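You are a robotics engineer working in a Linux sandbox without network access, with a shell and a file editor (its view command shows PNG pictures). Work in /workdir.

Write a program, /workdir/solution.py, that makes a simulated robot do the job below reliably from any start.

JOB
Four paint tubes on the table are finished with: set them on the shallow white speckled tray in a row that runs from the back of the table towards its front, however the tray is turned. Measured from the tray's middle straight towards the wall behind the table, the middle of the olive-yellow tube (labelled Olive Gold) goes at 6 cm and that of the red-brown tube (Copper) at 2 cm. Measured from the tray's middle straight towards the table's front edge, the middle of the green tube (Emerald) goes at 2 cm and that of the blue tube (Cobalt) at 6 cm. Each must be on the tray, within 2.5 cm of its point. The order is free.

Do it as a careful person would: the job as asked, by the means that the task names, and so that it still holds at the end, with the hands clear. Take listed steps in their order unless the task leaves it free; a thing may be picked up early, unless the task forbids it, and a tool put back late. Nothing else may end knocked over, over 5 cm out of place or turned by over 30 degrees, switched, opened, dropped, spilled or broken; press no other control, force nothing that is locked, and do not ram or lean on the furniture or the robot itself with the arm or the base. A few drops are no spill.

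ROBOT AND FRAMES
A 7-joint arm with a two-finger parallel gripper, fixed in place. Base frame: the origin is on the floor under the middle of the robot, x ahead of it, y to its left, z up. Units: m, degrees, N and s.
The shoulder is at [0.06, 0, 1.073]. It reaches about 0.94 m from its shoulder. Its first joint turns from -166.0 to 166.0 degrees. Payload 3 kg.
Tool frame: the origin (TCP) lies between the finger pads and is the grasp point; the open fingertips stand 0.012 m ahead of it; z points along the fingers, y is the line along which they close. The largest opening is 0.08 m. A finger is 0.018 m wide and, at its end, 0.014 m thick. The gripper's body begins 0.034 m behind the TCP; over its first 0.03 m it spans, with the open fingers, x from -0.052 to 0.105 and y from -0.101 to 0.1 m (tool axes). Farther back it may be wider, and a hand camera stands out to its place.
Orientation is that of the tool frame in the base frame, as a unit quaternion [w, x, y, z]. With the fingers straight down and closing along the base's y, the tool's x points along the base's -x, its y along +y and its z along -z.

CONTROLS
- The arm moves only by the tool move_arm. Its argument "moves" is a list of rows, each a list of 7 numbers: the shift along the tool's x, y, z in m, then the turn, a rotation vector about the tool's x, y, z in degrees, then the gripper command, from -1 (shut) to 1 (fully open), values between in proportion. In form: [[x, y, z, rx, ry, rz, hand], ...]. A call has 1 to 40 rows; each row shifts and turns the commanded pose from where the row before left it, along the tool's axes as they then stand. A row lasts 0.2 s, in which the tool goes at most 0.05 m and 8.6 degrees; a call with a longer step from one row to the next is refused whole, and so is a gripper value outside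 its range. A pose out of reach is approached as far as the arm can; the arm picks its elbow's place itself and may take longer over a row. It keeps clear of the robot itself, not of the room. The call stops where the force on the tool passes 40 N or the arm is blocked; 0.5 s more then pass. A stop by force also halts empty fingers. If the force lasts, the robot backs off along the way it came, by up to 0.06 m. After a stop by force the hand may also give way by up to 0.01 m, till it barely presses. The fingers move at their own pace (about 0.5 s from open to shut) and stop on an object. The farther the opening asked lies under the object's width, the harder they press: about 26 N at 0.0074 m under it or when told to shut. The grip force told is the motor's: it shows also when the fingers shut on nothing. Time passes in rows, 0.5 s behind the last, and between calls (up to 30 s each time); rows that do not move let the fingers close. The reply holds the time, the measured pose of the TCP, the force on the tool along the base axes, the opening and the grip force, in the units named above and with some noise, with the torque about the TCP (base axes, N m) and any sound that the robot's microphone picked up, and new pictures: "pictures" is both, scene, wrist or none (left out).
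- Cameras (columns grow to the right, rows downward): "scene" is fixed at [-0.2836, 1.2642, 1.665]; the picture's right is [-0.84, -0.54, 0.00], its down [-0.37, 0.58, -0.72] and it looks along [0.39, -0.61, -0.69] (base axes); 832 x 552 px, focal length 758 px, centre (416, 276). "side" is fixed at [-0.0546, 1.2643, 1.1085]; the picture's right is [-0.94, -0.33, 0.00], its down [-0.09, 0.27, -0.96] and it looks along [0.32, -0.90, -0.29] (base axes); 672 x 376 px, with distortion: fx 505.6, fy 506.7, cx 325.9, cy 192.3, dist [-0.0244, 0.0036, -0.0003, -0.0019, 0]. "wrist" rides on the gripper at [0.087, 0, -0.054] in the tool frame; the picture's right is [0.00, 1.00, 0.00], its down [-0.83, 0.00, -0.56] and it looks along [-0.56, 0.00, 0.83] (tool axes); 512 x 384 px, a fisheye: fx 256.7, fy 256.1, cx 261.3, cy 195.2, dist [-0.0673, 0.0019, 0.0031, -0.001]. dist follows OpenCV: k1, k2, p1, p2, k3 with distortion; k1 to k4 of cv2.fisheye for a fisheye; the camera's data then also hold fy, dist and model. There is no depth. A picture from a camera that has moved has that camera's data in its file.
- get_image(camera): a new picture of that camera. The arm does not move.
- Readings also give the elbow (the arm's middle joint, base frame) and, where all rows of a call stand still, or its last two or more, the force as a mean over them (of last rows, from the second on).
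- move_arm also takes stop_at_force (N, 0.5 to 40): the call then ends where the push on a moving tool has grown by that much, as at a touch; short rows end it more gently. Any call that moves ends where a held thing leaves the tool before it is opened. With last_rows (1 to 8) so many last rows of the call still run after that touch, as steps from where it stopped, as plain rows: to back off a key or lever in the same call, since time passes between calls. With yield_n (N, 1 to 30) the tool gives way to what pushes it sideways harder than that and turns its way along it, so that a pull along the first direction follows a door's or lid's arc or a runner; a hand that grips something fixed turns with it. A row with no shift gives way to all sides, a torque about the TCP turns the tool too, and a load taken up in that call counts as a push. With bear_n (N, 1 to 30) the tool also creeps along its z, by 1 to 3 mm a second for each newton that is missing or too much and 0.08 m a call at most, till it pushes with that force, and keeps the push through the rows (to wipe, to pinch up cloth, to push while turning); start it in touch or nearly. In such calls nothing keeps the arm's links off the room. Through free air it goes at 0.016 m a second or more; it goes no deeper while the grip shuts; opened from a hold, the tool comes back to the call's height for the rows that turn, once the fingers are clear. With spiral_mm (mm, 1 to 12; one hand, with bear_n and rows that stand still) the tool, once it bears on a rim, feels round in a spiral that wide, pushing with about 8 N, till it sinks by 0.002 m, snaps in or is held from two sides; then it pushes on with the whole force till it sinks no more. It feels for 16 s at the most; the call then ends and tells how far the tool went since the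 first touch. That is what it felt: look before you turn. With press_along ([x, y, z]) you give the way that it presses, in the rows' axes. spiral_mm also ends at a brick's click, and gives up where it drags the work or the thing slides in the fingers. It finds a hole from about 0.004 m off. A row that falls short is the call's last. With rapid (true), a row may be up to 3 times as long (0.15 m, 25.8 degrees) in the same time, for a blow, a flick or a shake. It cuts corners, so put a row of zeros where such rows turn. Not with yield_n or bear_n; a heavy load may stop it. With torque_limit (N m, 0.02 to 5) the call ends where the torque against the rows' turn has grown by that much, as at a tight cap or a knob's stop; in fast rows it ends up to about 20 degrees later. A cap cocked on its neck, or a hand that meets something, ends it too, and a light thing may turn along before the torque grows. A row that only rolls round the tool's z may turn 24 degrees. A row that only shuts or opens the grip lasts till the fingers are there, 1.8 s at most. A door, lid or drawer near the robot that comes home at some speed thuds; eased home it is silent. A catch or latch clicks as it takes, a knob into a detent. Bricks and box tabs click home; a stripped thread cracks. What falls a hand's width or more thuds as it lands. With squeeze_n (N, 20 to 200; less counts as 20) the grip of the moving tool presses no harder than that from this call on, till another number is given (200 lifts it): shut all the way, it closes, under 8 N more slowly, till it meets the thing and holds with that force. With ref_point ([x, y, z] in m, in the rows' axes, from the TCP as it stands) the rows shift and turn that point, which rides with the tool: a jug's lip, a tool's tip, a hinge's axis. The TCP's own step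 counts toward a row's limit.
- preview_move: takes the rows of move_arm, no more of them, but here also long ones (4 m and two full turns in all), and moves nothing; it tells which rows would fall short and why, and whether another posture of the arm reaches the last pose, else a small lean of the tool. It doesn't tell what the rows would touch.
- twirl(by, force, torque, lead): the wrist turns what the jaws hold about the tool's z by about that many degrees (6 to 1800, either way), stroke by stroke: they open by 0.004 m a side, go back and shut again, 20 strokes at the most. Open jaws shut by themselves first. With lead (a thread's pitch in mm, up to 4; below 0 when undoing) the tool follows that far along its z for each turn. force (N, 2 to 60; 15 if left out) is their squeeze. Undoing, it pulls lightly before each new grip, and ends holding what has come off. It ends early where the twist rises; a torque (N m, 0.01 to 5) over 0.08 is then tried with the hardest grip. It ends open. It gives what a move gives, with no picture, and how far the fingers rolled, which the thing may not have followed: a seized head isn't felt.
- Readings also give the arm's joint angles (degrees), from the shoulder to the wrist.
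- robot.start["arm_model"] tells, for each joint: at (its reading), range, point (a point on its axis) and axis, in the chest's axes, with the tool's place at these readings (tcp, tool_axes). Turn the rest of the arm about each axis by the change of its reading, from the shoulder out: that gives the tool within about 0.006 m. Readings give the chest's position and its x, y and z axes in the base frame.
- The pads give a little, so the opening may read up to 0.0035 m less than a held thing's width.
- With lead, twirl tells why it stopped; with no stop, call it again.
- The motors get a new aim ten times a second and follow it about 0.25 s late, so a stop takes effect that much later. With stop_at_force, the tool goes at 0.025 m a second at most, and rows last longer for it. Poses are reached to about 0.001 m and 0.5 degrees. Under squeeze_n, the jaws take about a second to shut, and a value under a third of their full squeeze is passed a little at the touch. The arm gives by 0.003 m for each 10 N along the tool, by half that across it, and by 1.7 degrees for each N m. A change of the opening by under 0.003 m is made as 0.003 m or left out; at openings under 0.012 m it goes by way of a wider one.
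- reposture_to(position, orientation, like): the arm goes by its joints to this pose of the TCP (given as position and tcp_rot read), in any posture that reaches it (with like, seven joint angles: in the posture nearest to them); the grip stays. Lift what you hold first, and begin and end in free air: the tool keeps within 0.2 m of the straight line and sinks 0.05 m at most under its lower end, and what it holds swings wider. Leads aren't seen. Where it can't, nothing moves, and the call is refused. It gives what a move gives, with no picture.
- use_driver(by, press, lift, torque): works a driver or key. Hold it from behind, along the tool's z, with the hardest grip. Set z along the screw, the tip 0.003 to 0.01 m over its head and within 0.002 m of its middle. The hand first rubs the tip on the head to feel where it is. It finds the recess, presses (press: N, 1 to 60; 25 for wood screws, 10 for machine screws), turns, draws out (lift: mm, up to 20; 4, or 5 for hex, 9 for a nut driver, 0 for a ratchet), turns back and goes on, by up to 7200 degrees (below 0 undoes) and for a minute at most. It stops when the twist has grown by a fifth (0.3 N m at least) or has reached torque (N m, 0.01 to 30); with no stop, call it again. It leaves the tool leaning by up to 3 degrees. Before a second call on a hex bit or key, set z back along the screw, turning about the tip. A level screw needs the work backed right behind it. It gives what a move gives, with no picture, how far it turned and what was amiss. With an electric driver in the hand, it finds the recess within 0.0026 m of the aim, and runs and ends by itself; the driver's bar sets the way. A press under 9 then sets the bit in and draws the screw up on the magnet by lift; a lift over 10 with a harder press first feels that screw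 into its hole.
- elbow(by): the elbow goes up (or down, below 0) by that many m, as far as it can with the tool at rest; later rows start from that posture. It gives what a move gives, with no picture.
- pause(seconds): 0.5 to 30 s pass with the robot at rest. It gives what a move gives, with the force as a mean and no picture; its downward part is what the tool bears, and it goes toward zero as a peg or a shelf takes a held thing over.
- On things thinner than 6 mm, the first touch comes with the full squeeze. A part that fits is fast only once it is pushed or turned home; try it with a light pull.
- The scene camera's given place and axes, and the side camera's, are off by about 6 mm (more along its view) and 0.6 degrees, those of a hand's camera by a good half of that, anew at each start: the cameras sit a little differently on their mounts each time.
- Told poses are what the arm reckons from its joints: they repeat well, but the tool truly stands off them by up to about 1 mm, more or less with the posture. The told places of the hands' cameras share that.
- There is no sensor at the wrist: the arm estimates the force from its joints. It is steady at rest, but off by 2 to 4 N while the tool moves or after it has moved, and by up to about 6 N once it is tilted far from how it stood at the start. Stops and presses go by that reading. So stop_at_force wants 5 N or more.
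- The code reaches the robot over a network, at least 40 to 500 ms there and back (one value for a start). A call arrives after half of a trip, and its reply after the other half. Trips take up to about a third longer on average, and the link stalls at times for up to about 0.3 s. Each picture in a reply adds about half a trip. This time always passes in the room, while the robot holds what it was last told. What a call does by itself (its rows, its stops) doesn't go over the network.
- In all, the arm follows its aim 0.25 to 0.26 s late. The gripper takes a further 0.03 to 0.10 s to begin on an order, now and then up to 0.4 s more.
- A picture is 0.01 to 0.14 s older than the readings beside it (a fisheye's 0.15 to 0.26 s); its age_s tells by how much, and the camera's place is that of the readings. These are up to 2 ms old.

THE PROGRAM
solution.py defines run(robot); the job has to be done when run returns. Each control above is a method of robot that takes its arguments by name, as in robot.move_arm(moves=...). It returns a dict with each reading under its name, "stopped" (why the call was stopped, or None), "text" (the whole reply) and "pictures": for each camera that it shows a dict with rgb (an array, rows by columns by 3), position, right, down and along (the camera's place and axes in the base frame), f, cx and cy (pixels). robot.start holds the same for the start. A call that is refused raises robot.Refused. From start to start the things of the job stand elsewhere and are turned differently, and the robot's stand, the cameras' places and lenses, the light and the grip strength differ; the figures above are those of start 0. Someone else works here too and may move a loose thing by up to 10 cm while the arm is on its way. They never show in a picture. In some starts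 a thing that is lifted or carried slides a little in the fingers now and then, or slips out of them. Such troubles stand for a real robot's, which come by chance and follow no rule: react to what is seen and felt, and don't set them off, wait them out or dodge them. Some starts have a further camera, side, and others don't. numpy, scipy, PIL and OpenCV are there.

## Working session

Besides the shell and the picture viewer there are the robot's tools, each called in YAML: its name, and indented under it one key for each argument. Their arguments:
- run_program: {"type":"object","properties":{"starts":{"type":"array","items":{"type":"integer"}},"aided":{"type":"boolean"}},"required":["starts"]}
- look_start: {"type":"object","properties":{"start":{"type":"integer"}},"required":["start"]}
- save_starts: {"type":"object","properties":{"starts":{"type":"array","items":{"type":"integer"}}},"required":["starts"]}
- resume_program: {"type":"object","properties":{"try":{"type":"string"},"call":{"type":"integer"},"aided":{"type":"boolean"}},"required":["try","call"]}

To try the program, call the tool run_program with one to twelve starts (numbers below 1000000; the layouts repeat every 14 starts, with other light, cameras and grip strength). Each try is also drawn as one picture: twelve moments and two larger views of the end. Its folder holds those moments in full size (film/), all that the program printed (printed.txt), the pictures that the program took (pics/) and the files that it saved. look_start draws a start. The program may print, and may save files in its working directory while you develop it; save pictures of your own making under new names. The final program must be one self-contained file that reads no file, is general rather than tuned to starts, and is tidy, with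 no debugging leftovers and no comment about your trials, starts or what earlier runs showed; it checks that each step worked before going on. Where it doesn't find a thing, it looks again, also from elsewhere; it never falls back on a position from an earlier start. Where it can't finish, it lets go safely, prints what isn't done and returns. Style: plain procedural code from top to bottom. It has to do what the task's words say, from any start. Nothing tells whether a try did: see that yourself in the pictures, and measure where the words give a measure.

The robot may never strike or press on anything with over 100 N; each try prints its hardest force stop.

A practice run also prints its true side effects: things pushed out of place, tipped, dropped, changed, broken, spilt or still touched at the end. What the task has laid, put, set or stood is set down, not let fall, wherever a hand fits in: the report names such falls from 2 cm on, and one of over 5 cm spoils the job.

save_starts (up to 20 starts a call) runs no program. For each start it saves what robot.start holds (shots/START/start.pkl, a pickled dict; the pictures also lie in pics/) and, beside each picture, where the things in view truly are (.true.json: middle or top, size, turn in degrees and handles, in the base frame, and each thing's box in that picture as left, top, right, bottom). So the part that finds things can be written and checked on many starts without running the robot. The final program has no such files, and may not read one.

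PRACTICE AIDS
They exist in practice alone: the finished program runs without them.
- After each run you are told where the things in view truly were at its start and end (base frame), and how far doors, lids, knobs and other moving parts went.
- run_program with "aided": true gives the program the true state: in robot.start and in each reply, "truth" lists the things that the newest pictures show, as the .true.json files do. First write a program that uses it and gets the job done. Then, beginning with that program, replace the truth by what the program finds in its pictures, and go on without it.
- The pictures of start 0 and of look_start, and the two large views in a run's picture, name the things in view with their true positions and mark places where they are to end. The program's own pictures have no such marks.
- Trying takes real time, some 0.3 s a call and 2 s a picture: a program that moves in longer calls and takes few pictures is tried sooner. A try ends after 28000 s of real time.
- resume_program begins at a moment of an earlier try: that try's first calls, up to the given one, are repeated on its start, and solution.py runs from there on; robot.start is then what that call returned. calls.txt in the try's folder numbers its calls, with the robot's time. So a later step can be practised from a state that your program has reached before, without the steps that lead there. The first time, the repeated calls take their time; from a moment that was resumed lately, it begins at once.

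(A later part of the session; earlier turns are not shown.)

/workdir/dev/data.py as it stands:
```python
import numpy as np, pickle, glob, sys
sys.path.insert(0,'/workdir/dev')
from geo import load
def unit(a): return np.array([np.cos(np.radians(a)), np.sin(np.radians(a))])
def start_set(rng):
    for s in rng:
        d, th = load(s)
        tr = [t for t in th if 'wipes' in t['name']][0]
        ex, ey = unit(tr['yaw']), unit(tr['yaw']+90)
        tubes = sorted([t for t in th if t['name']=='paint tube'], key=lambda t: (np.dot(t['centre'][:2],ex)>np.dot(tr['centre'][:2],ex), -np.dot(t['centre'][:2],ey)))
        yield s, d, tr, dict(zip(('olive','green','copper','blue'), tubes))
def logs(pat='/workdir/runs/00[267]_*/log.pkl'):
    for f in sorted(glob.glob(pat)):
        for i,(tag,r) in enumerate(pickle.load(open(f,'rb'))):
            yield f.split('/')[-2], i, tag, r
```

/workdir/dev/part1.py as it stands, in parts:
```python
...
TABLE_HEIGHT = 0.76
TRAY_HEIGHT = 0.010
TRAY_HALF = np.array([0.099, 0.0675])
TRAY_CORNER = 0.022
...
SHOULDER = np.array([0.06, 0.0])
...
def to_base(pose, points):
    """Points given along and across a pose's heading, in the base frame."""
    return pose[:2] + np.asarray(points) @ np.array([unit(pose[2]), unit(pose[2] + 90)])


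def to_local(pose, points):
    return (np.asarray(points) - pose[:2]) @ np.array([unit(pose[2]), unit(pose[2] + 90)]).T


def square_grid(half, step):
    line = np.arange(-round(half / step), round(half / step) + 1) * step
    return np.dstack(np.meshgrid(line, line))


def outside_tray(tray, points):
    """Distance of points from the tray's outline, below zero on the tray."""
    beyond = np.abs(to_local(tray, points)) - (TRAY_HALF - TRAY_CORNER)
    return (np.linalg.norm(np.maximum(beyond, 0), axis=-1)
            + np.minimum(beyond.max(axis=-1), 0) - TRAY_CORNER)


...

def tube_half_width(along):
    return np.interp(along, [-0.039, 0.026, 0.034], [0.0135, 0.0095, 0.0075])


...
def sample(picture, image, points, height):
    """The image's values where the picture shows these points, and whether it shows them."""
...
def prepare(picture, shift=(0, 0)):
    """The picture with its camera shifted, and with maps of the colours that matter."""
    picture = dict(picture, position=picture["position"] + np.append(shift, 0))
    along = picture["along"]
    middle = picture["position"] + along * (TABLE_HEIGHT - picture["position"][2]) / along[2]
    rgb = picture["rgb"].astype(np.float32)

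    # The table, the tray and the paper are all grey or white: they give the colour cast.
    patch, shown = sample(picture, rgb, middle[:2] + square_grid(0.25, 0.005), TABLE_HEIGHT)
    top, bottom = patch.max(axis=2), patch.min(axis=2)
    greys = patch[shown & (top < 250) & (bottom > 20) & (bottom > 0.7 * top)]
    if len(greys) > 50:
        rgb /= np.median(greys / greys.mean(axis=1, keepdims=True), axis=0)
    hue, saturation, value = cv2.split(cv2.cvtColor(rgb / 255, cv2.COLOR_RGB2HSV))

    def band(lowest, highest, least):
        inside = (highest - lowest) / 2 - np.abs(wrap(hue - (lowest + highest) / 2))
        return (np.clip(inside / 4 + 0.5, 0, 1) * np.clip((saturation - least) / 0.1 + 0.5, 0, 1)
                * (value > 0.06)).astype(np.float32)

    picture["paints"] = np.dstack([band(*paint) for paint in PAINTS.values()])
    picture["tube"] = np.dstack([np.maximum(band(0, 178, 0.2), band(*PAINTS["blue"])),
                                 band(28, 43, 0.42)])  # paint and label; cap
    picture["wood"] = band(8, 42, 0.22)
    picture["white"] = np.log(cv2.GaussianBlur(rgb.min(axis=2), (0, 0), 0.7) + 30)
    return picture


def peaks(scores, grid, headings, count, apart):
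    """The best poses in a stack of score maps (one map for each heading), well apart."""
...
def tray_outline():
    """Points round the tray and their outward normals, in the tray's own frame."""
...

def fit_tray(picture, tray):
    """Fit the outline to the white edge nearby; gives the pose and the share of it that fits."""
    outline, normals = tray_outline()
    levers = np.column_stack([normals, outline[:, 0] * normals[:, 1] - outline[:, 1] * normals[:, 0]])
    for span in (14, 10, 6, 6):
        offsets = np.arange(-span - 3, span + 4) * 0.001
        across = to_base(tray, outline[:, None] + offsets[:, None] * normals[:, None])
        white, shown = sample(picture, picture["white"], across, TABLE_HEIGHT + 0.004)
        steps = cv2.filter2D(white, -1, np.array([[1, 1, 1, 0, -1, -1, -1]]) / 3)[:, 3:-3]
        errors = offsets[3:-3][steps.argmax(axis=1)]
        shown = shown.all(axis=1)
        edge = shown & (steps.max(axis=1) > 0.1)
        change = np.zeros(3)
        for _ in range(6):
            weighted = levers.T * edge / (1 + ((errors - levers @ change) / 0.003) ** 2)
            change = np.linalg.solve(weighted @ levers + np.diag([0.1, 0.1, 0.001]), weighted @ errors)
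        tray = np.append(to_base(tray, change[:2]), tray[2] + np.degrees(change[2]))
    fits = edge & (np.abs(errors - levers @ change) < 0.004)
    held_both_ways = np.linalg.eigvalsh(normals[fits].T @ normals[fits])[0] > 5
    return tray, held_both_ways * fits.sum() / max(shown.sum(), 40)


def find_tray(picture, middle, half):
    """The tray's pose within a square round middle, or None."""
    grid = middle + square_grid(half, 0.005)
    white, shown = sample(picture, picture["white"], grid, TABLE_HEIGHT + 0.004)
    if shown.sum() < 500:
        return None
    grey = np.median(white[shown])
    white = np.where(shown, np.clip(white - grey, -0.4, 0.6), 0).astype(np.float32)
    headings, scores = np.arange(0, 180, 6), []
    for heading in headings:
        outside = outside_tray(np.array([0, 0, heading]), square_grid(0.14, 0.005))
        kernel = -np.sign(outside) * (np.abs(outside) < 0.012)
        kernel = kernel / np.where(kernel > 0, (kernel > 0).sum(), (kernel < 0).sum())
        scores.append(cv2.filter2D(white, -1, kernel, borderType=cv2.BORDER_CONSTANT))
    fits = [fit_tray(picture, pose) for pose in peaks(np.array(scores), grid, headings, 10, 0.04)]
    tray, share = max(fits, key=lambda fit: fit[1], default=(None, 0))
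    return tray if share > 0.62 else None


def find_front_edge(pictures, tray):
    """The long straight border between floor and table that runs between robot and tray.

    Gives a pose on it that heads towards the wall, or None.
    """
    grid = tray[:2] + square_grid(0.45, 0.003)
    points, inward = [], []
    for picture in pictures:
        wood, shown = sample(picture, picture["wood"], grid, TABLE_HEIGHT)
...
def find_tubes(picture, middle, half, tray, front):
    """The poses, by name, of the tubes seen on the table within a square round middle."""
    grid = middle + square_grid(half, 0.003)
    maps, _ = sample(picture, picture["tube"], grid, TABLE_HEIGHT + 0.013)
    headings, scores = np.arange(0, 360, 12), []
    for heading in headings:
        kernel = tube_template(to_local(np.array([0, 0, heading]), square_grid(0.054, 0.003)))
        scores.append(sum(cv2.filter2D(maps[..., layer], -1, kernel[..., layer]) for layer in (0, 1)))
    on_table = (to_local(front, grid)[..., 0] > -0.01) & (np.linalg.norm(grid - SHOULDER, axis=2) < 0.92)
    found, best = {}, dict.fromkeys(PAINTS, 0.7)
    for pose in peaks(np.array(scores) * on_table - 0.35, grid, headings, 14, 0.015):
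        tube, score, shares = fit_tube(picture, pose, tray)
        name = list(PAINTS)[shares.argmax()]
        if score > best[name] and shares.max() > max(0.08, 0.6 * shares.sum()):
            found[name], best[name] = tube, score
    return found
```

View /workdir/dev/a.png

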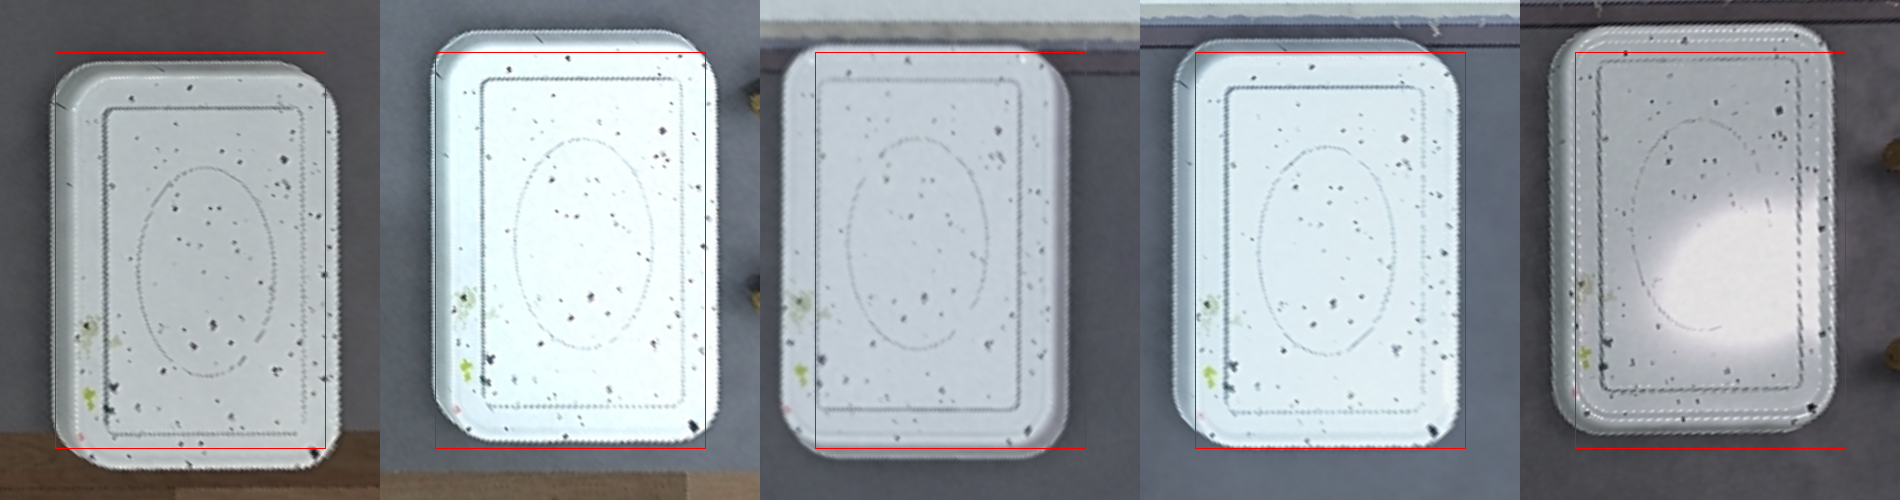

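```bash
cd /workdir/dev && python3 - <<'EOF'
s=open('part1.py').read()
s=s.replace("TRAY_HALF = np.array([0.099, 0.0675])","TRAY_HALF = np.array([0.1005, 0.0685])")
old=s[s.index("def fit_tray"):s.index("def find_front_edge")]
new='''def fit_tray(picture, tray):
    """Fit the outline to the white edge nearby; gives the pose and the share of it that fits."""
    outline, normals = tray_outline()
    levers = np.column_stack([normals, outline[:, 0] * normals[:, 1] - outline[:, 1] * normals[:, 0]])
    for span in (14, 10, 7, 7):
        # The camera sees the foot of the sides that face it, and the top of the others.
        facing = ((to_local(tray, picture["position"][:2]) - outline) * normals).sum(axis=1) > 0
        heights = TABLE_HEIGHT + np.where(facing, 0.001, 0.007)[:, None]
        offsets = np.arange(-span - 3, span + 4) * 0.001
        across = to_base(tray, outline[:, None] + offsets[:, None] * normals[:, None])
        white, shown = sample(picture, picture["white"], across, heights)
        steps = cv2.filter2D(white, -1, np.array([[1, 1, 1, 0, -1, -1, -1]]) / 3)[:, 3:-3]
        errors = offsets[3:-3][steps.argmax(axis=1)]
        shown = shown.all(axis=1)
        edge = shown & (steps.max(axis=1) > 0.08)
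        change = np.zeros(3)
        for _ in range(6):
            weighted = levers.T * edge / (1 + ((errors - levers @ change) / 0.004) ** 2)
            change = np.linalg.solve(weighted @ levers + np.diag([0.1, 0.1, 0.001]), weighted @ errors)
        tray = np.append(to_base(tray, change[:2]), tray[2] + np.degrees(change[2]))
    fits = edge & (np.abs(errors - levers @ change) < 0.005)
    held_both_ways = np.linalg.eigvalsh(normals[fits].T @ normals[fits])[0] > 5
    return tray, held_both_ways * fits.sum() / max(shown.sum(), 40)


def find_tray(picture, middle, half):
    """The tray's pose within a square round middle, or None."""
    grid = middle + square_grid(half, 0.005)
    white, shown = sample(picture, picture["white"], grid, TABLE_HEIGHT + 0.004)
    slopes = np.array(np.gradient(cv2.GaussianBlur(white, (0, 0), 0.8)))
    slopes *= cv2.erode(shown.astype(np.uint8), np.ones((5, 5))) / (np.hypot(*slopes) + 0.04)
    headings, scores = np.arange(0, 180, 6), []
    for heading in headings:
        outside = outside_tray(np.array([0, 0, heading]), square_grid(0.13, 0.005))
        kernels = np.array(np.gradient(-outside)) * (np.abs(outside) < 0.005)
        scores.append(sum(cv2.filter2D(slope, -1, kernel) for slope, kernel in zip(slopes, kernels)))
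    poses = peaks(np.array(scores) * within_reach(grid), grid, headings, 6, 0.04)
    tray, share = max((fit_tray(picture, pose) for pose in poses), key=lambda fit: fit[1], default=(None, 0))
    return tray if share > 0.65 else None


'''
s=s.replace(old,new)
s=s.replace('''def tube_half_width''','''def within_reach(points):
    return np.abs(np.linalg.norm(points - SHOULDER, axis=-1) - 0.58) < 0.33


def tube_half_width''')
s=s.replace("(np.linalg.norm(grid - SHOULDER, axis=2) < 0.92)","within_reach(grid)")
open('part1.py','w').write(s)
EOF
python3 eval_scene.py 0 80
cat > eval_rivals.py <<'EOF'
# best wrong candidates: how near do they come to the thresholds?
from data import *
import part1 as S, cv2
ft=S.fit_tray; ftu=S.fit_tube
W=[];U=[]
for s,d,tr,T in start_set(range(80)):
    rec=[];rec2=[]
    def spy(p,t):
        r=ft(p,t); rec.append(r); return r
    def spy2(p,t,tray):
        r=ftu(p,t,tray); rec2.append(r); return r
    S.fit_tray=spy; S.fit_tube=spy2
    pic=S.prepare(d['pictures']['scene'])
    tray=S.find_tray(pic,S.SHOULDER,1.0)
    for p,sh in rec:
        if np.linalg.norm(p[:2]-tr['centre'][:2])>0.04 and sh>0.45: W.append((round(float(sh),2),s,p.round(2).tolist()))
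    front=S.find_front_edge([pic],tray)
    S.find_tubes(pic,S.SHOULDER,0.92,tray,front)
    for p,sc,sh in rec2:
        if min(np.linalg.norm(p[:2]-t['centre'][:2]) for t in T.values())>0.06 and sc>0.5: U.append((round(float(sc),2),s,p.round(2).tolist(),sh.round(2).tolist()))
print(sorted(W)[::-1][:10]); print(sorted(U)[::-1][:10])
EOF
python3 eval_rivals.py
```

```text
30 tray [-0.002  0.003] 1.0 edge -0.1 ['blue 0.000 -0 sc 0.78 [0.   0.   0.   0.37]']
37 tray [-0.011 -0.001] 1.0 edge 0.2 ['olive 0.007 12 sc 0.88 [0.4 0.  0.  0. ]']
62 tray [0.012 0.001] 1.0 edge 0.0 ['blue 0.002 3 sc 0.79 [0.   0.   0.   0.47]']
79 tray [-0.008  0.004] 0.99 edge None ['olive MISSING (np.float64(0.15468194688921258), array([0.        , 0.        , 0.00425342, 0.33703512], dtype=float32))', 'green MISSING (np.float64(0.05875012537738741), array([0.        , 0.        , 0.11267572, 0.43031475], dtype=float32))', 'copper MISSING (np.float64(0.020770853504358075), array([0.        , 0.03304157, 0.        , 0.50997365], dtype=float32))', 'blue MISSING (np.float64(0.22541748719624854), array([0.       , 0.       , 0.       , 0.9701468], dtype=float32))']
[[0.001 0.002 0.77 ]
 [0.009 0.303 0.99 ]
 [0.018 0.963 1.   ]
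 [0.022 1.316 1.   ]]
[[ 0.     0.     0.784  0.216]
 [ 0.001  0.     0.872  0.295]
 [ 0.002  0.75   1.1    0.43 ]
 [ 0.007  1.5    1.309  0.542]
 [ 0.013 12.     1.359  0.595]]
93.1317811012268Traceback (most recent call last):
  File "/workdir/dev/eval_rivals.py", line 18, in <module>
    S.find_tubes(pic,S.SHOULDER,0.92,tray,front)
    ~~~~~~~~~~~~^^^^^^^^^^^^^^^^^^^^^^^^^^^^^^^^
  File "/workdir/dev/part1.py", line 264, in find_tubes
    on_table = (to_local(front, grid)[..., 0] > -0.01) & within_reach(grid)
                ~~~~~~~~^^^^^^^^^^^^^
  File "/workdir/dev/part1.py", line 46, in to_local
    return (np.asarray(points) - pose[:2]) @ np.array([unit(pose[2]), unit(pose[2] + 90)]).T
                                 ~~~~^^^^
TypeError: 'NoneType' object is not subscriptable
```

```bash
cd /workdir/dev && python3 - <<'EOF'
s=open('part1.py').read()
old=s[s.index("    # The table, the tray and the paper are all grey"):s.index("    hue, saturation, value =")]
new='''    # Table, tray and paper are grey or white and give the colour cast; the floor is redder.
    patch, _ = sample(picture, rgb, middle[:2] + square_grid(0.25, 0.005), TABLE_HEIGHT)
    colours = patch[(patch.max(axis=2) < 250) & (patch.min(axis=2) > 20)]
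    if len(colours) > 50:
        blueness = np.log(colours[:, 2] / colours[:, 0])
        greys = colours[np.abs(blueness - np.percentile(blueness, 65, method="nearest")) < 0.12]
        rgb /= np.median(greys / greys.mean(axis=1, keepdims=True), axis=0)
'''
s=s.replace(old,new)
open('part1.py','w').write(s)
EOF
(python3 eval_scene.py 0 80 > o1.txt 2>&1 &) ; python3 eval_rivals.py; sleep 5; cat o1.txt
```

```text
[(0.91, 10, [0.71, 0.46, 89.55]), (0.7, 38, [0.23, 0.24, 90.23]), (0.68, 42, [0.26, 0.68, 90.37]), (0.68, 28, [0.27, 0.67, 89.74]), (0.67, 45, [0.24, 0.63, 89.45]), (0.67, 44, [-0.68, 0.48, 3.18]), (0.67, 30, [0.26, 0.62, 89.93]), (0.66, 70, [0.26, 0.67, 90.72]), (0.66, 56, [0.26, 0.58, 90.33]), (0.66, 17, [0.23, 0.62, 89.98])]
[(0.88, 68, [0.03, 0.9, 87.0], [0.0, 0.0, 0.0, 0.0]), (0.88, 59, [0.01, 0.84, 95.25], [0.0, 0.0, 0.0, 0.0]), (0.88, 46, [0.01, 0.85, 93.0], [0.0, 0.0, 0.0, 0.0]), (0.88, 21, [0.01, 0.9, 268.5], [0.0, 0.0, 0.0, 0.0]), (0.88, 21, [0.01, 0.89, 93.75], [0.0, 0.0, 0.0, 0.0]), (0.88, 11, [0.54, 0.6, 222.0], [0.0, 0.0, 0.0, 0.0]), (0.88, 11, [0.53, 0.59, 47.25], [0.0, 0.0, 0.0, 0.0]), (0.87, 72, [0.06, 0.86, 266.25], [0.0, 0.0, 0.0, 0.0]), (0.87, 72, [0.06, 0.84, 96.0], [0.0, 0.0, 0.0, 0.0]), (0.87, 67, [0.54, 0.58, 48.75], [0.0, 0.0, 0.0, 0.0])]
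37 tray [-0.011 -0.001] 1.0 edge 0.0 ['olive 0.007 12 sc 0.89 [0.41 0.   0.   0.  ]']
41 tray [-0.002  0.006] 0.72 edge -0.6 []
[[0.001 0.    0.72 ]
 [0.009 0.303 0.99 ]
 [0.018 0.886 1.   ]
 [0.022 1.324 1.   ]]
[[ 0.     0.     0.814  0.216]
 [ 0.001  0.     0.891  0.29 ]
 [ 0.002  0.75   1.117  0.432]
 [ 0.007  1.5    1.311  0.535]
 [ 0.014 12.     1.36   0.579]]
97.57251858711243
```

View /workdir/shots/79/pics/000_scene.png

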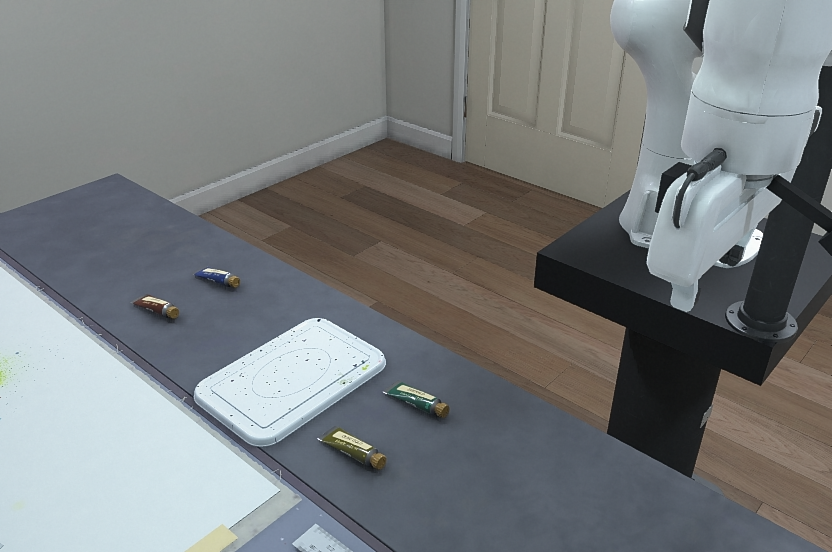

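```bash
cd /workdir; ls; ls dev runs; cat dev/part1.py
```

```text
dev
pics
runs
shots
solution.py
start0
dev:
a.png
aided_v1.py
b.png
data.py
eval_rivals.py
eval_scene.py
geo.py
o1.txt
part1.py
scene_a.png
scene_b.png
scene_c.png
sil.py
stats.py
wrist_all.png

runs:
002_start0
006_start1
006_start10
006_start11
006_start12
006_start2
006_start3
006_start4
006_start5
006_start6
006_start7
006_start8
006_start9
007_start10
007_start11
007_start6
007_start7
"""Set four paint tubes on the speckled tray, in a row from the back of the table to its front.

The scene camera tells roughly where things are; the hand camera measures them.
Lengths are in metres and angles in degrees, in the base frame unless said otherwise.
A pose on the table is an array [x, y, heading]; a tube heads towards its cap.
"""
import cv2
import numpy as np
from scipy.spatial.transform import Rotation

# Where each tube's middle belongs, measured from the tray's middle towards the wall.
POINTS = {"olive-yellow": 0.06, "red-brown": 0.02, "green": -0.02, "blue": -0.06}
# Each tube's paint: lowest hue, highest hue and least saturation.
PAINTS = {"olive-yellow": (46, 66, 0.38), "red-brown": (0, 24, 0.30),
          "green": (120, 178, 0.22), "blue": (210, 246, 0.30)}

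TABLE_HEIGHT = 0.76
TRAY_HEIGHT = 0.010
TRAY_HALF = np.array([0.1005, 0.0685])
TRAY_CORNER = 0.022
TUBE_AXIS_HEIGHT = 0.007    # of a lying tube, at its middle
TUBE_SLOPE = 0.12           # its axis rises towards the cap
SHOULDER = np.array([0.06, 0.0])


# ---------------------------------------------------------------- plane geometry

def unit(angle):
    return np.array([np.cos(np.radians(angle)), np.sin(np.radians(angle))])


def bearing(vector):
    return np.degrees(np.arctan2(vector[1], vector[0]))


def wrap(angle, period=360):
    return (angle + period / 2) % period - period / 2


def to_base(pose, points):
    """Points given along and across a pose's heading, in the base frame."""
    return pose[:2] + np.asarray(points) @ np.array([unit(pose[2]), unit(pose[2] + 90)])


def to_local(pose, points):
    return (np.asarray(points) - pose[:2]) @ np.array([unit(pose[2]), unit(pose[2] + 90)]).T


def square_grid(half, step):
    line = np.arange(-round(half / step), round(half / step) + 1) * step
    return np.dstack(np.meshgrid(line, line))


def outside_tray(tray, points):
    """Distance of points from the tray's outline, below zero on the tray."""
    beyond = np.abs(to_local(tray, points)) - (TRAY_HALF - TRAY_CORNER)
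    return (np.linalg.norm(np.maximum(beyond, 0), axis=-1)
            + np.minimum(beyond.max(axis=-1), 0) - TRAY_CORNER)


def support_height(tray, point):
    return TABLE_HEIGHT + (TRAY_HEIGHT if outside_tray(tray, point) < 0 else 0)


def within_reach(points):
    return np.abs(np.linalg.norm(points - SHOULDER, axis=-1) - 0.58) < 0.33


def tube_half_width(along):
    return np.interp(along, [-0.039, 0.026, 0.034], [0.0135, 0.0095, 0.0075])


# ---------------------------------------------------------------- pictures

def sample(picture, image, points, height):
    """The image's values where the picture shows these points, and whether it shows them."""
    heights = np.broadcast_to(height, points.shape[:-1])[..., None]
    rays = np.concatenate([points, heights], axis=-1) - picture["position"]
    x, y, z = (rays @ picture[axis] for axis in ("right", "down", "along"))
    if picture.get("model") == "fisheye":
        radius = np.hypot(x, y) + 1e-9
        angle = np.arctan2(radius, z)
        scale = angle * np.polyval([*picture["dist"][::-1], 1], angle ** 2) / radius
        shown = (angle < 1.02) & (y < 0.23 * z)  # inside the lens and short of the fingers
    else:
        scale = 1 / np.maximum(z, 0.05)
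        shown = z > 0.05
    column = picture["cx"] + picture["f"] * x * scale
    row = picture["cy"] + picture.get("fy", picture["f"]) * y * scale
    shown &= (column > 1) & (row > 1) & (column < image.shape[1] - 2) & (row < image.shape[0] - 2)
    values = cv2.remap(image, column.astype(np.float32), row.astype(np.float32), cv2.INTER_LINEAR)
    values[~shown] = 0
    return values, shown


def prepare(picture, shift=(0, 0)):
    """The picture with its camera shifted, and with maps of the colours that matter."""
    picture = dict(picture, position=picture["position"] + np.append(shift, 0))
    along = picture["along"]
    middle = picture["position"] + along * (TABLE_HEIGHT - picture["position"][2]) / along[2]
    rgb = picture["rgb"].astype(np.float32)

    # Table, tray and paper are grey or white and give the colour cast; the floor is redder.
    patch, _ = sample(picture, rgb, middle[:2] + square_grid(0.25, 0.005), TABLE_HEIGHT)
    colours = patch[(patch.max(axis=2) < 250) & (patch.min(axis=2) > 20)]
    if len(colours) > 50:
        blueness = np.log(colours[:, 2] / colours[:, 0])
        greys = colours[np.abs(blueness - np.percentile(blueness, 65, method="nearest")) < 0.12]
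        rgb /= np.median(greys / greys.mean(axis=1, keepdims=True), axis=0)
    hue, saturation, value = cv2.split(cv2.cvtColor(rgb / 255, cv2.COLOR_RGB2HSV))

    def band(lowest, highest, least):
        inside = (highest - lowest) / 2 - np.abs(wrap(hue - (lowest + highest) / 2))
        return (np.clip(inside / 4 + 0.5, 0, 1) * np.clip((saturation - least) / 0.1 + 0.5, 0, 1)
                * (value > 0.06)).astype(np.float32)

    picture["paints"] = np.dstack([band(*paint) for paint in PAINTS.values()])
    picture["tube"] = np.dstack([np.maximum(band(0, 178, 0.2), band(*PAINTS["blue"])),
                                 band(28, 43, 0.42)])  # paint and label; cap
    picture["wood"] = band(8, 42, 0.22)
    picture["white"] = np.log(cv2.GaussianBlur(rgb.min(axis=2), (0, 0), 0.7) + 30)
    return picture


def peaks(scores, grid, headings, count, apart):
    """The best poses in a stack of score maps (one map for each heading), well apart."""
    best, found = scores.max(axis=0), []
    while len(found) < count and best.max() > 0:
        row, column = np.unravel_index(best.argmax(), best.shape)
        found.append(np.append(grid[row, column], headings[scores[:, row, column].argmax()]))
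        best[np.linalg.norm(grid - grid[row, column], axis=2) < apart] = 0
    return found


# ---------------------------------------------------------------- the tray and the table

def tray_outline():
    """Points round the tray and their outward normals, in the tray's own frame."""
    half = TRAY_HALF - TRAY_CORNER
    corners = half * np.array([[1, 1], [-1, 1], [-1, -1], [1, -1]])
    inner, normals = [], []
    for index, corner in enumerate(corners):
        side = corners[(index + 1) % 4] - corner
        for angle in (15, 35, 55, 75):
            inner.append(corner)
            normals.append(unit(90 * index + angle))
        for part in np.linspace(0, 1, round(np.linalg.norm(side) / 0.006)):
            inner.append(corner + part * side)
            normals.append(unit(90 * index + 90))
    return np.array(inner) + TRAY_CORNER * np.array(normals), np.array(normals)


def fit_tray(picture, tray):
    """Fit the outline to the white edge nearby; gives the pose and the share of it that fits."""
    outline, normals = tray_outline()
    levers = np.column_stack([normals, outline[:, 0] * normals[:, 1] - outline[:, 1] * normals[:, 0]])
    for span in (14, 10, 7, 7):
        # The camera sees the foot of the sides that face it, and the top of the others.
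        facing = ((to_local(tray, picture["position"][:2]) - outline) * normals).sum(axis=1) > 0
        heights = TABLE_HEIGHT + np.where(facing, 0.001, 0.007)[:, None]
        offsets = np.arange(-span - 3, span + 4) * 0.001
        across = to_base(tray, outline[:, None] + offsets[:, None] * normals[:, None])
        white, shown = sample(picture, picture["white"], across, heights)
        steps = cv2.filter2D(white, -1, np.array([[1, 1, 1, 0, -1, -1, -1]]) / 3)[:, 3:-3]
        errors = offsets[3:-3][steps.argmax(axis=1)]
        shown = shown.all(axis=1)
        edge = shown & (steps.max(axis=1) > 0.08)
        change = np.zeros(3)
        for _ in range(6):
            weighted = levers.T * edge / (1 + ((errors - levers @ change) / 0.004) ** 2)
            change = np.linalg.solve(weighted @ levers + np.diag([0.1, 0.1, 0.001]), weighted @ errors)
        tray = np.append(to_base(tray, change[:2]), tray[2] + np.degrees(change[2]))
    fits = edge & (np.abs(errors - levers @ change) < 0.005)
    held_both_ways = np.linalg.eigvalsh(normals[fits].T @ normals[fits])[0] > 5
    return tray, held_both_ways * fits.sum() / max(shown.sum(), 40)


def find_tray(picture, middle, half):
    """The tray's pose within a square round middle, or None."""
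    grid = middle + square_grid(half, 0.005)
    white, shown = sample(picture, picture["white"], grid, TABLE_HEIGHT + 0.004)
    slopes = np.array(np.gradient(cv2.GaussianBlur(white, (0, 0), 0.8)))
    slopes *= cv2.erode(shown.astype(np.uint8), np.ones((5, 5))) / (np.hypot(*slopes) + 0.04)
    headings, scores = np.arange(0, 180, 6), []
    for heading in headings:
        outside = outside_tray(np.array([0, 0, heading]), square_grid(0.13, 0.005))
        kernels = np.array(np.gradient(-outside)) * (np.abs(outside) < 0.005)
        scores.append(sum(cv2.filter2D(slope, -1, kernel) for slope, kernel in zip(slopes, kernels)))
    poses = peaks(np.array(scores) * within_reach(grid), grid, headings, 6, 0.04)
    tray, share = max((fit_tray(picture, pose) for pose in poses), key=lambda fit: fit[1], default=(None, 0))
    return tray if share > 0.65 else None


def find_front_edge(pictures, tray):
    """The long straight border between floor and table that runs between robot and tray.

    Gives a pose on it that heads towards the wall, or None.
    """
    grid = tray[:2] + square_grid(0.45, 0.003)
    points, inward = [], []
    for picture in pictures:
        wood, shown = sample(picture, picture["wood"], grid, TABLE_HEIGHT)
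        wood = cv2.GaussianBlur(wood, (0, 0), 1.5)
        slope = np.dstack(np.gradient(wood)[::-1])
        steep = np.linalg.norm(slope, axis=2)
        border = (steep > 0.12) & (cv2.erode(shown.astype(np.uint8), np.ones((11, 11))) > 0)
        points.extend(grid[border])
        inward.extend(-slope[border] / steep[border, None])
    points, inward = np.reshape(points, (-1, 2)), np.reshape(inward, (-1, 2))
    best, back = np.zeros(len(points), bool), None
    for angle in range(360):
        depth = points @ unit(angle)
        usable = (inward @ unit(angle) > 0.95) & (depth > 0.15) & (depth < tray[:2] @ unit(angle))
        if usable.sum() > best.sum():
            counts = np.convolve(np.bincount((depth[usable] / 0.004).astype(int)), [1, 1, 1], "same")
            on_line = usable & (np.abs(depth - (counts.argmax() + 0.5) * 0.004) < 0.008)
            if on_line.sum() > best.sum():
                best, back = on_line, angle
    if best.sum() < 150 or np.ptp(points[best] @ unit(back + 90)) < 0.2:
        return None
    line = cv2.fitLine(points[best].astype(np.float32), cv2.DIST_HUBER, 0.002, 1e-4, 1e-4).ravel()
    return np.append(line[2:], back + wrap(bearing(line[:2]) + 90 - back, 180))


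# ---------------------------------------------------------------- the tubes

def tube_template(points):
    """Weights for the 'tube' maps at points of a tube's frame: plus on it, minus round it."""
    along, across = points[..., 0], np.abs(points[..., 1])
    off_body = np.maximum(across - tube_half_width(along), -0.034 - along)
    off_cap = np.maximum(across - 0.0075, along - 0.0445)
    layers = []
    for off, part, weight in ((off_body, along < 0.025, 1.0), (off_cap, along > 0.032, 0.5)):
        on, around = part & (off < 0), part & (off >= 0) & (off < 0.006)
        layers.append(weight * (on / on.sum() - around / around.sum()))
    return np.stack(layers, axis=-1)


def fit_tube(picture, tube, tray):
    """Fit the template nearby; gives the pose, its score and each paint's share of the body."""
    points = square_grid(0.052, 0.0016).reshape(-1, 2)
    weights = tube_template(points)
    points, weights = points[weights.any(axis=1)], weights[weights.any(axis=1)]
    for step in (0.004, 0.002, 0.001, 0.0005):
        heights = support_height(tray, tube[:2]) + TUBE_AXIS_HEIGHT + TUBE_SLOPE * points[:, 0]
        trials = [np.append(place, tube[2] + turn * step * 1500)
                  for place in to_base(tube, square_grid(2 * step, step).reshape(-1, 2))
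                  for turn in range(-2, 3)]
        places = np.array([to_base(trial, points) for trial in trials])
        scores = (sample(picture, picture["tube"], places, heights)[0] * weights).sum(axis=(1, 2))
        tube = trials[scores.argmax()]
    paints, shown = sample(picture, picture["paints"], to_base(tube, points)[None], heights)
    whole = shown[0, weights.sum(axis=1) > 0].mean() > 0.95
    return tube, scores.max() * whole, paints[0, weights[:, 0] > 0].mean(axis=0)


def find_tubes(picture, middle, half, tray, front):
    """The poses, by name, of the tubes seen on the table within a square round middle."""
    grid = middle + square_grid(half, 0.003)
    maps, _ = sample(picture, picture["tube"], grid, TABLE_HEIGHT + 0.013)
    headings, scores = np.arange(0, 360, 12), []
    for heading in headings:
        kernel = tube_template(to_local(np.array([0, 0, heading]), square_grid(0.054, 0.003)))
        scores.append(sum(cv2.filter2D(maps[..., layer], -1, kernel[..., layer]) for layer in (0, 1)))
    on_table = (to_local(front, grid)[..., 0] > -0.01) & within_reach(grid)
    found, best = {}, dict.fromkeys(PAINTS, 0.7)
    for pose in peaks(np.array(scores) * on_table - 0.35, grid, headings, 14, 0.015):
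        tube, score, shares = fit_tube(picture, pose, tray)
        name = list(PAINTS)[shares.argmax()]
        if score > best[name] and shares.max() > max(0.08, 0.6 * shares.sum()):
            found[name], best[name] = tube, score
    return found
```

```bash
cd /workdir; cat solution.py; cat dev/data.py; cat dev/geo.py; cat dev/eval_scene.py
```

```text
import numpy as np, pickle
from scipy.spatial.transform import Rotation as Rot

def tool_rot(yaw):
    return Rot.from_euler('z', yaw, degrees=True) * Rot.from_quat([0, 1, 0, 0])
def unit(a):
    return np.array([np.cos(np.radians(a)), np.sin(np.radians(a))])

def run(robot):
    S = {'r': robot.start, 'tubes': [], 'tray': None}
    log = []
    def keep(r, tag):
        S['r'] = r
        if r['stopped'] and 'changed by as much' not in r['stopped']:
            print('STOP', tag, r['time'], r['position'], r['gripper_width'], r['stopped'], r['text'][-200:])
        if r.get('pictures'):
            log.append((tag, r))
            for t in r['truth']:
                if 'wipes' in t['name']:
                    if S['tray'] and np.linalg.norm(np.subtract(t['centre'], S['tray']['centre'])) > 0.004:
                        print('TRAY MOVED', tag, r['time'], S['tray']['centre'], t['centre'], t['yaw'], r['position'])
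                    S['tray'] = t
        return r
    def go(p, yaw, hand, step=0.04, tag='', **kw):
        r = S['r']
        q = r['tcp_rot']
        R0 = Rot.from_quat([q[1], q[2], q[3], q[0]])
        d = np.array(p) - np.array(r['position'])
        rv = (R0.inv() * tool_rot(yaw)).as_rotvec()
        n = int(max(1, np.ceil(np.linalg.norm(d) / step), np.ceil(np.degrees(np.linalg.norm(rv)) / 8)))
        rows = []
        for i in range(n):
            Ri = R0 * Rot.from_rotvec(rv * i / n)
            rows.append([*map(float, Ri.inv().apply(d / n)), *map(float, np.degrees(rv / n)), hand])
        r = keep(robot.move_arm(moves=rows, **kw), tag)
        if not r['stopped'] and np.linalg.norm(np.subtract(r['position'], p)) > 0.004:
            print('SHORT', tag, np.round(p, 3), r['position'], r['joint angles'])
        return r
    keep(robot.start, 'start')
    ty = S['tray']['yaw']
    ex, ey = unit(ty), unit(ty + 90)
    tubes = [t for t in robot.start['truth'] if t['name'] == 'paint tube']
    tubes = sorted(tubes, key=lambda t: (round(np.dot(t['centre'][:2], ex), 1), -np.dot(t['centre'][:2], ey)))
    c = np.array(S['tray']['centre'][:2])
    go([*(c + 0.08 * ex), 0.98], ty, 1, tag='survey', pictures='both')
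    done = []
    for k, off in ((0, 0.0645), (2, 0.0215), (1, -0.0215), (3, -0.0645)):
        t = tubes[k]
        for attempt in range(4):
            for look in range(3):
                yaw = (t['yaw'] - 90 - ty + 90) % 180 - 90 + ty
                g = np.array(t['centre'][:2]) - 0.012 * unit(yaw)
                r = go([*g, 0.86], yaw, 1, tag=f'hover{k}', pictures='wrist')
                others = [u['centre'] for j, u in enumerate(tubes) if j != k]
                cand = [u for u in r['truth'] if u['name'] == 'paint tube' and min(np.linalg.norm(np.subtract(u['centre'], o)) for o in others) > 0.012]
                if not cand:
                    r = go([*g, 1.0], yaw, 1, tag=f'lost{k}', pictures='both')
                    cand = [u for u in r['truth'] if u['name'] == 'paint tube' and min(np.linalg.norm(np.subtract(u['centre'], o)) for o in others) > 0.012]
                u = min(cand, key=lambda u: np.linalg.norm(np.subtract(u['centre'], t['centre'])))
                moved = np.linalg.norm(np.subtract(u['centre'], t['centre'])) > 0.003
                if moved: print('TUBE MOVED', k, r['time'], t['centre'], t['yaw'], u['centre'], u['yaw'], u['tilt'])
                t = tubes[k] = u
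                if not moved: break
            z = t['centre'][2] + 0.0075
            go([*g, z + 0.03], yaw, 0.2, tag='near')
            go([*g, z], yaw, 0.2, step=0.01, tag='down', stop_at_force=8)
            r = keep(robot.move_arm(moves=[[0]*6 + [-1]] * 2), "grip")
            w = r['gripper_width']
            if w < 0.012:
                print('MISSED', k, w); go([*g, 0.86], yaw, 1); continue
            r = go([*g, 0.818], yaw, -1, step=0.02, tag='lift')
            for look in range(3):
                if r['stopped'] or r['gripper_width'] < 0.012: break
                c = np.array(S['tray']['centre'][:2])
                goal = c + off * ey - 0.012 * ex
                r = go([*goal, 0.818], ty, -1, tag=f'over{k}', pictures='wrist')
                if np.linalg.norm(c - S['tray']['centre'][:2]) < 0.003: break
            if r['stopped'] or r['gripper_width'] < 0.012:
                print('SLIPPED', k, r['position'], r['gripper_width'])
                t = tubes[k] = dict(t, centre=[*r['position'][:2], 0.767]); go([*r['position'][:2], 0.86], ty, 1); continue
            held = [u for u in r['truth'] if u['name'] == 'paint tube' and u['centre'][2] > 0.79]
            print('held', k, w, r['gripper_width'], [(np.round(np.subtract(u['centre'], r['position']), 3).tolist(), u['yaw'], u['tilt']) for u in held])
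            go([*goal, 0.797], ty, -1, step=0.02, tag='lower')
            r = go([*goal, 0.776], ty, -1, step=0.002, tag='touch', stop_at_force=6)
            h = (r['gripper_width'] + 0.005) / 0.04 - 1
            keep(robot.move_arm(moves=[[0]*6 + [h]] * 2), 'open')
            r = go([*goal, 0.87], ty, h, step=0.02, tag=f'up{k}', pictures='wrist')
            tubes[k] = min([u for u in r['truth'] if u['name'] == 'paint tube'], key=lambda u: np.linalg.norm(goal - u['centre'][:2]))
            break
    go([*(c + 0.03 * ex), 0.93], ty, 1, tag='end', pictures='both')
    pickle.dump(log, open('log.pkl', 'wb'))
import numpy as np, pickle, glob, sys
sys.path.insert(0,'/workdir/dev')
from geo import load
def unit(a): return np.array([np.cos(np.radians(a)), np.sin(np.radians(a))])
def start_set(rng):
    for s in rng:
        d, th = load(s)
        tr = [t for t in th if 'wipes' in t['name']][0]
        ex, ey = unit(tr['yaw']), unit(tr['yaw']+90)
        tubes = sorted([t for t in th if t['name']=='paint tube'], key=lambda t: (np.dot(t['centre'][:2],ex)>np.dot(tr['centre'][:2],ex), -np.dot(t['centre'][:2],ey)))
        yield s, d, tr, dict(zip(('olive','green','copper','blue'), tubes))
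def logs(pat='/workdir/runs/00[267]_*/log.pkl'):
    for f in sorted(glob.glob(pat)):
        for i,(tag,r) in enumerate(pickle.load(open(f,'rb'))):
            yield f.split('/')[-2], i, tag, r
import numpy as np, cv2, pickle, json, glob
def project(pic, pts):
    v = pts - pic['position']
    x, y, z = v @ pic['right'], v @ pic['down'], v @ pic['along']
    k = pic.get('dist')
    if pic.get('model') == 'fisheye':
        r = np.hypot(x, y) + 1e-9
        t = np.arctan2(r, z)
        s = t * (1 + k[0]*t**2 + k[1]*t**4 + k[2]*t**6 + k[3]*t**8) / r
        a, b = x*s, y*s
        ok = t < 1.05
    else:
        ok = z > 0.05
        z = np.maximum(z, 0.05)
        a, b = x/z, y/z
        if k is not None:
            q = a*a + b*b
            ok &= q < 1.5
            g = 1 + k[0]*q + k[1]*q*q + k[4]*q**3
            a, b = a*g + 2*k[2]*a*b + k[3]*(q+2*a*a), b*g + k[2]*(q+2*b*b) + 2*k[3]*a*b
    return pic['f']*a + pic['cx'], pic.get('fy', pic['f'])*b + pic['cy'], ok
def top(pic, c, half, res, z, yaw=0):
    gx = np.arange(-half[0], half[0], res); gy = np.arange(-half[1], half[1], res)
    X, Y = np.meshgrid(gx, -gy)
    ca, sa = np.cos(np.radians(yaw)), np.sin(np.radians(yaw))
    P = np.dstack([c[0]+ca*X-sa*Y, c[1]+sa*X+ca*Y, np.full(X.shape, z)])
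    u, v, ok = project(pic, P)
    im = cv2.remap(pic['rgb'], u.astype('f4'), v.astype('f4'), cv2.INTER_LINEAR)
    im[~ok] = 0
    return im
def load(s):
    d = pickle.load(open(f'/workdir/shots/{s}/start.pkl', 'rb'))
    th = {}
    for f in glob.glob(f'/workdir/shots/{s}/pics/*.true.json'):
        for t in json.load(open(f))['things']:
            th[(t['name'], tuple(t['centre']))] = t
    return d, list(th.values())
from data import *
import part1 as S, time, sys
names=dict(zip(('olive','green','copper','blue'),('olive-yellow','green','red-brown','blue')))
E=[];TE=[]
t0=time.time()
for s,d,tr,T in start_set(range(int(sys.argv[1]),int(sys.argv[2]))):
    pic=S.prepare(d['pictures']['scene'])
    tray=S.find_tray(pic,S.SHOULDER,1.0)
    if tray is None: print(s,'NO TRAY', S.fit_tray(pic,np.array([*tr['centre'][:2],tr['yaw']+90]))); continue
    e=tray[:2]-tr['centre'][:2]; share=S.fit_tray(pic,tray)[1]
    front=S.find_front_edge([pic],tray)
    fe=None if front is None else round(S.wrap(front[2]-tr['yaw']-90),1)
    if front is None: front=np.array([*(tray[:2]-0.2*S.unit(tr['yaw']+90)),tr['yaw']+90])
    tubes=S.find_tubes(pic,tray[:2],0.5,tray,front)
    row=[]
    for k,t in T.items():
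        if names[k] not in tubes:
            row.append(k+' MISSING '+str(S.fit_tube(pic,np.array([*(t['centre'][:2]+e),t['yaw']+90]),tray)[1:])); continue
        p=tubes[names[k]]; _,sc,sh=S.fit_tube(pic,p,tray)
        de=np.linalg.norm(p[:2]-e-t['centre'][:2]); da=S.wrap(p[2]-t['yaw']-90)
        TE.append((de,abs(da),sc,sh.max()))
        if de>0.015 or abs(da)>10 or sc<0.8 or sh.max()<0.14: row.append(f'{k} {de:.3f} {da:.0f} sc {sc:.2f} {sh.round(2)}')
    E.append((np.linalg.norm(e),abs(S.wrap(tray[2]-tr['yaw']-90,180)),share))
    if row or np.linalg.norm(e)>0.03 or share<0.75 or fe is None or abs(fe)>2: print(s,'tray',e.round(3),round(share,2),'edge',fe,row)
np.set_printoptions(precision=3,suppress=True)
print(np.percentile(E,[0,50,95,100],axis=0)); print(np.percentile(TE,[0,5,50,95,100],axis=0)); print(time.time()-t0)
```

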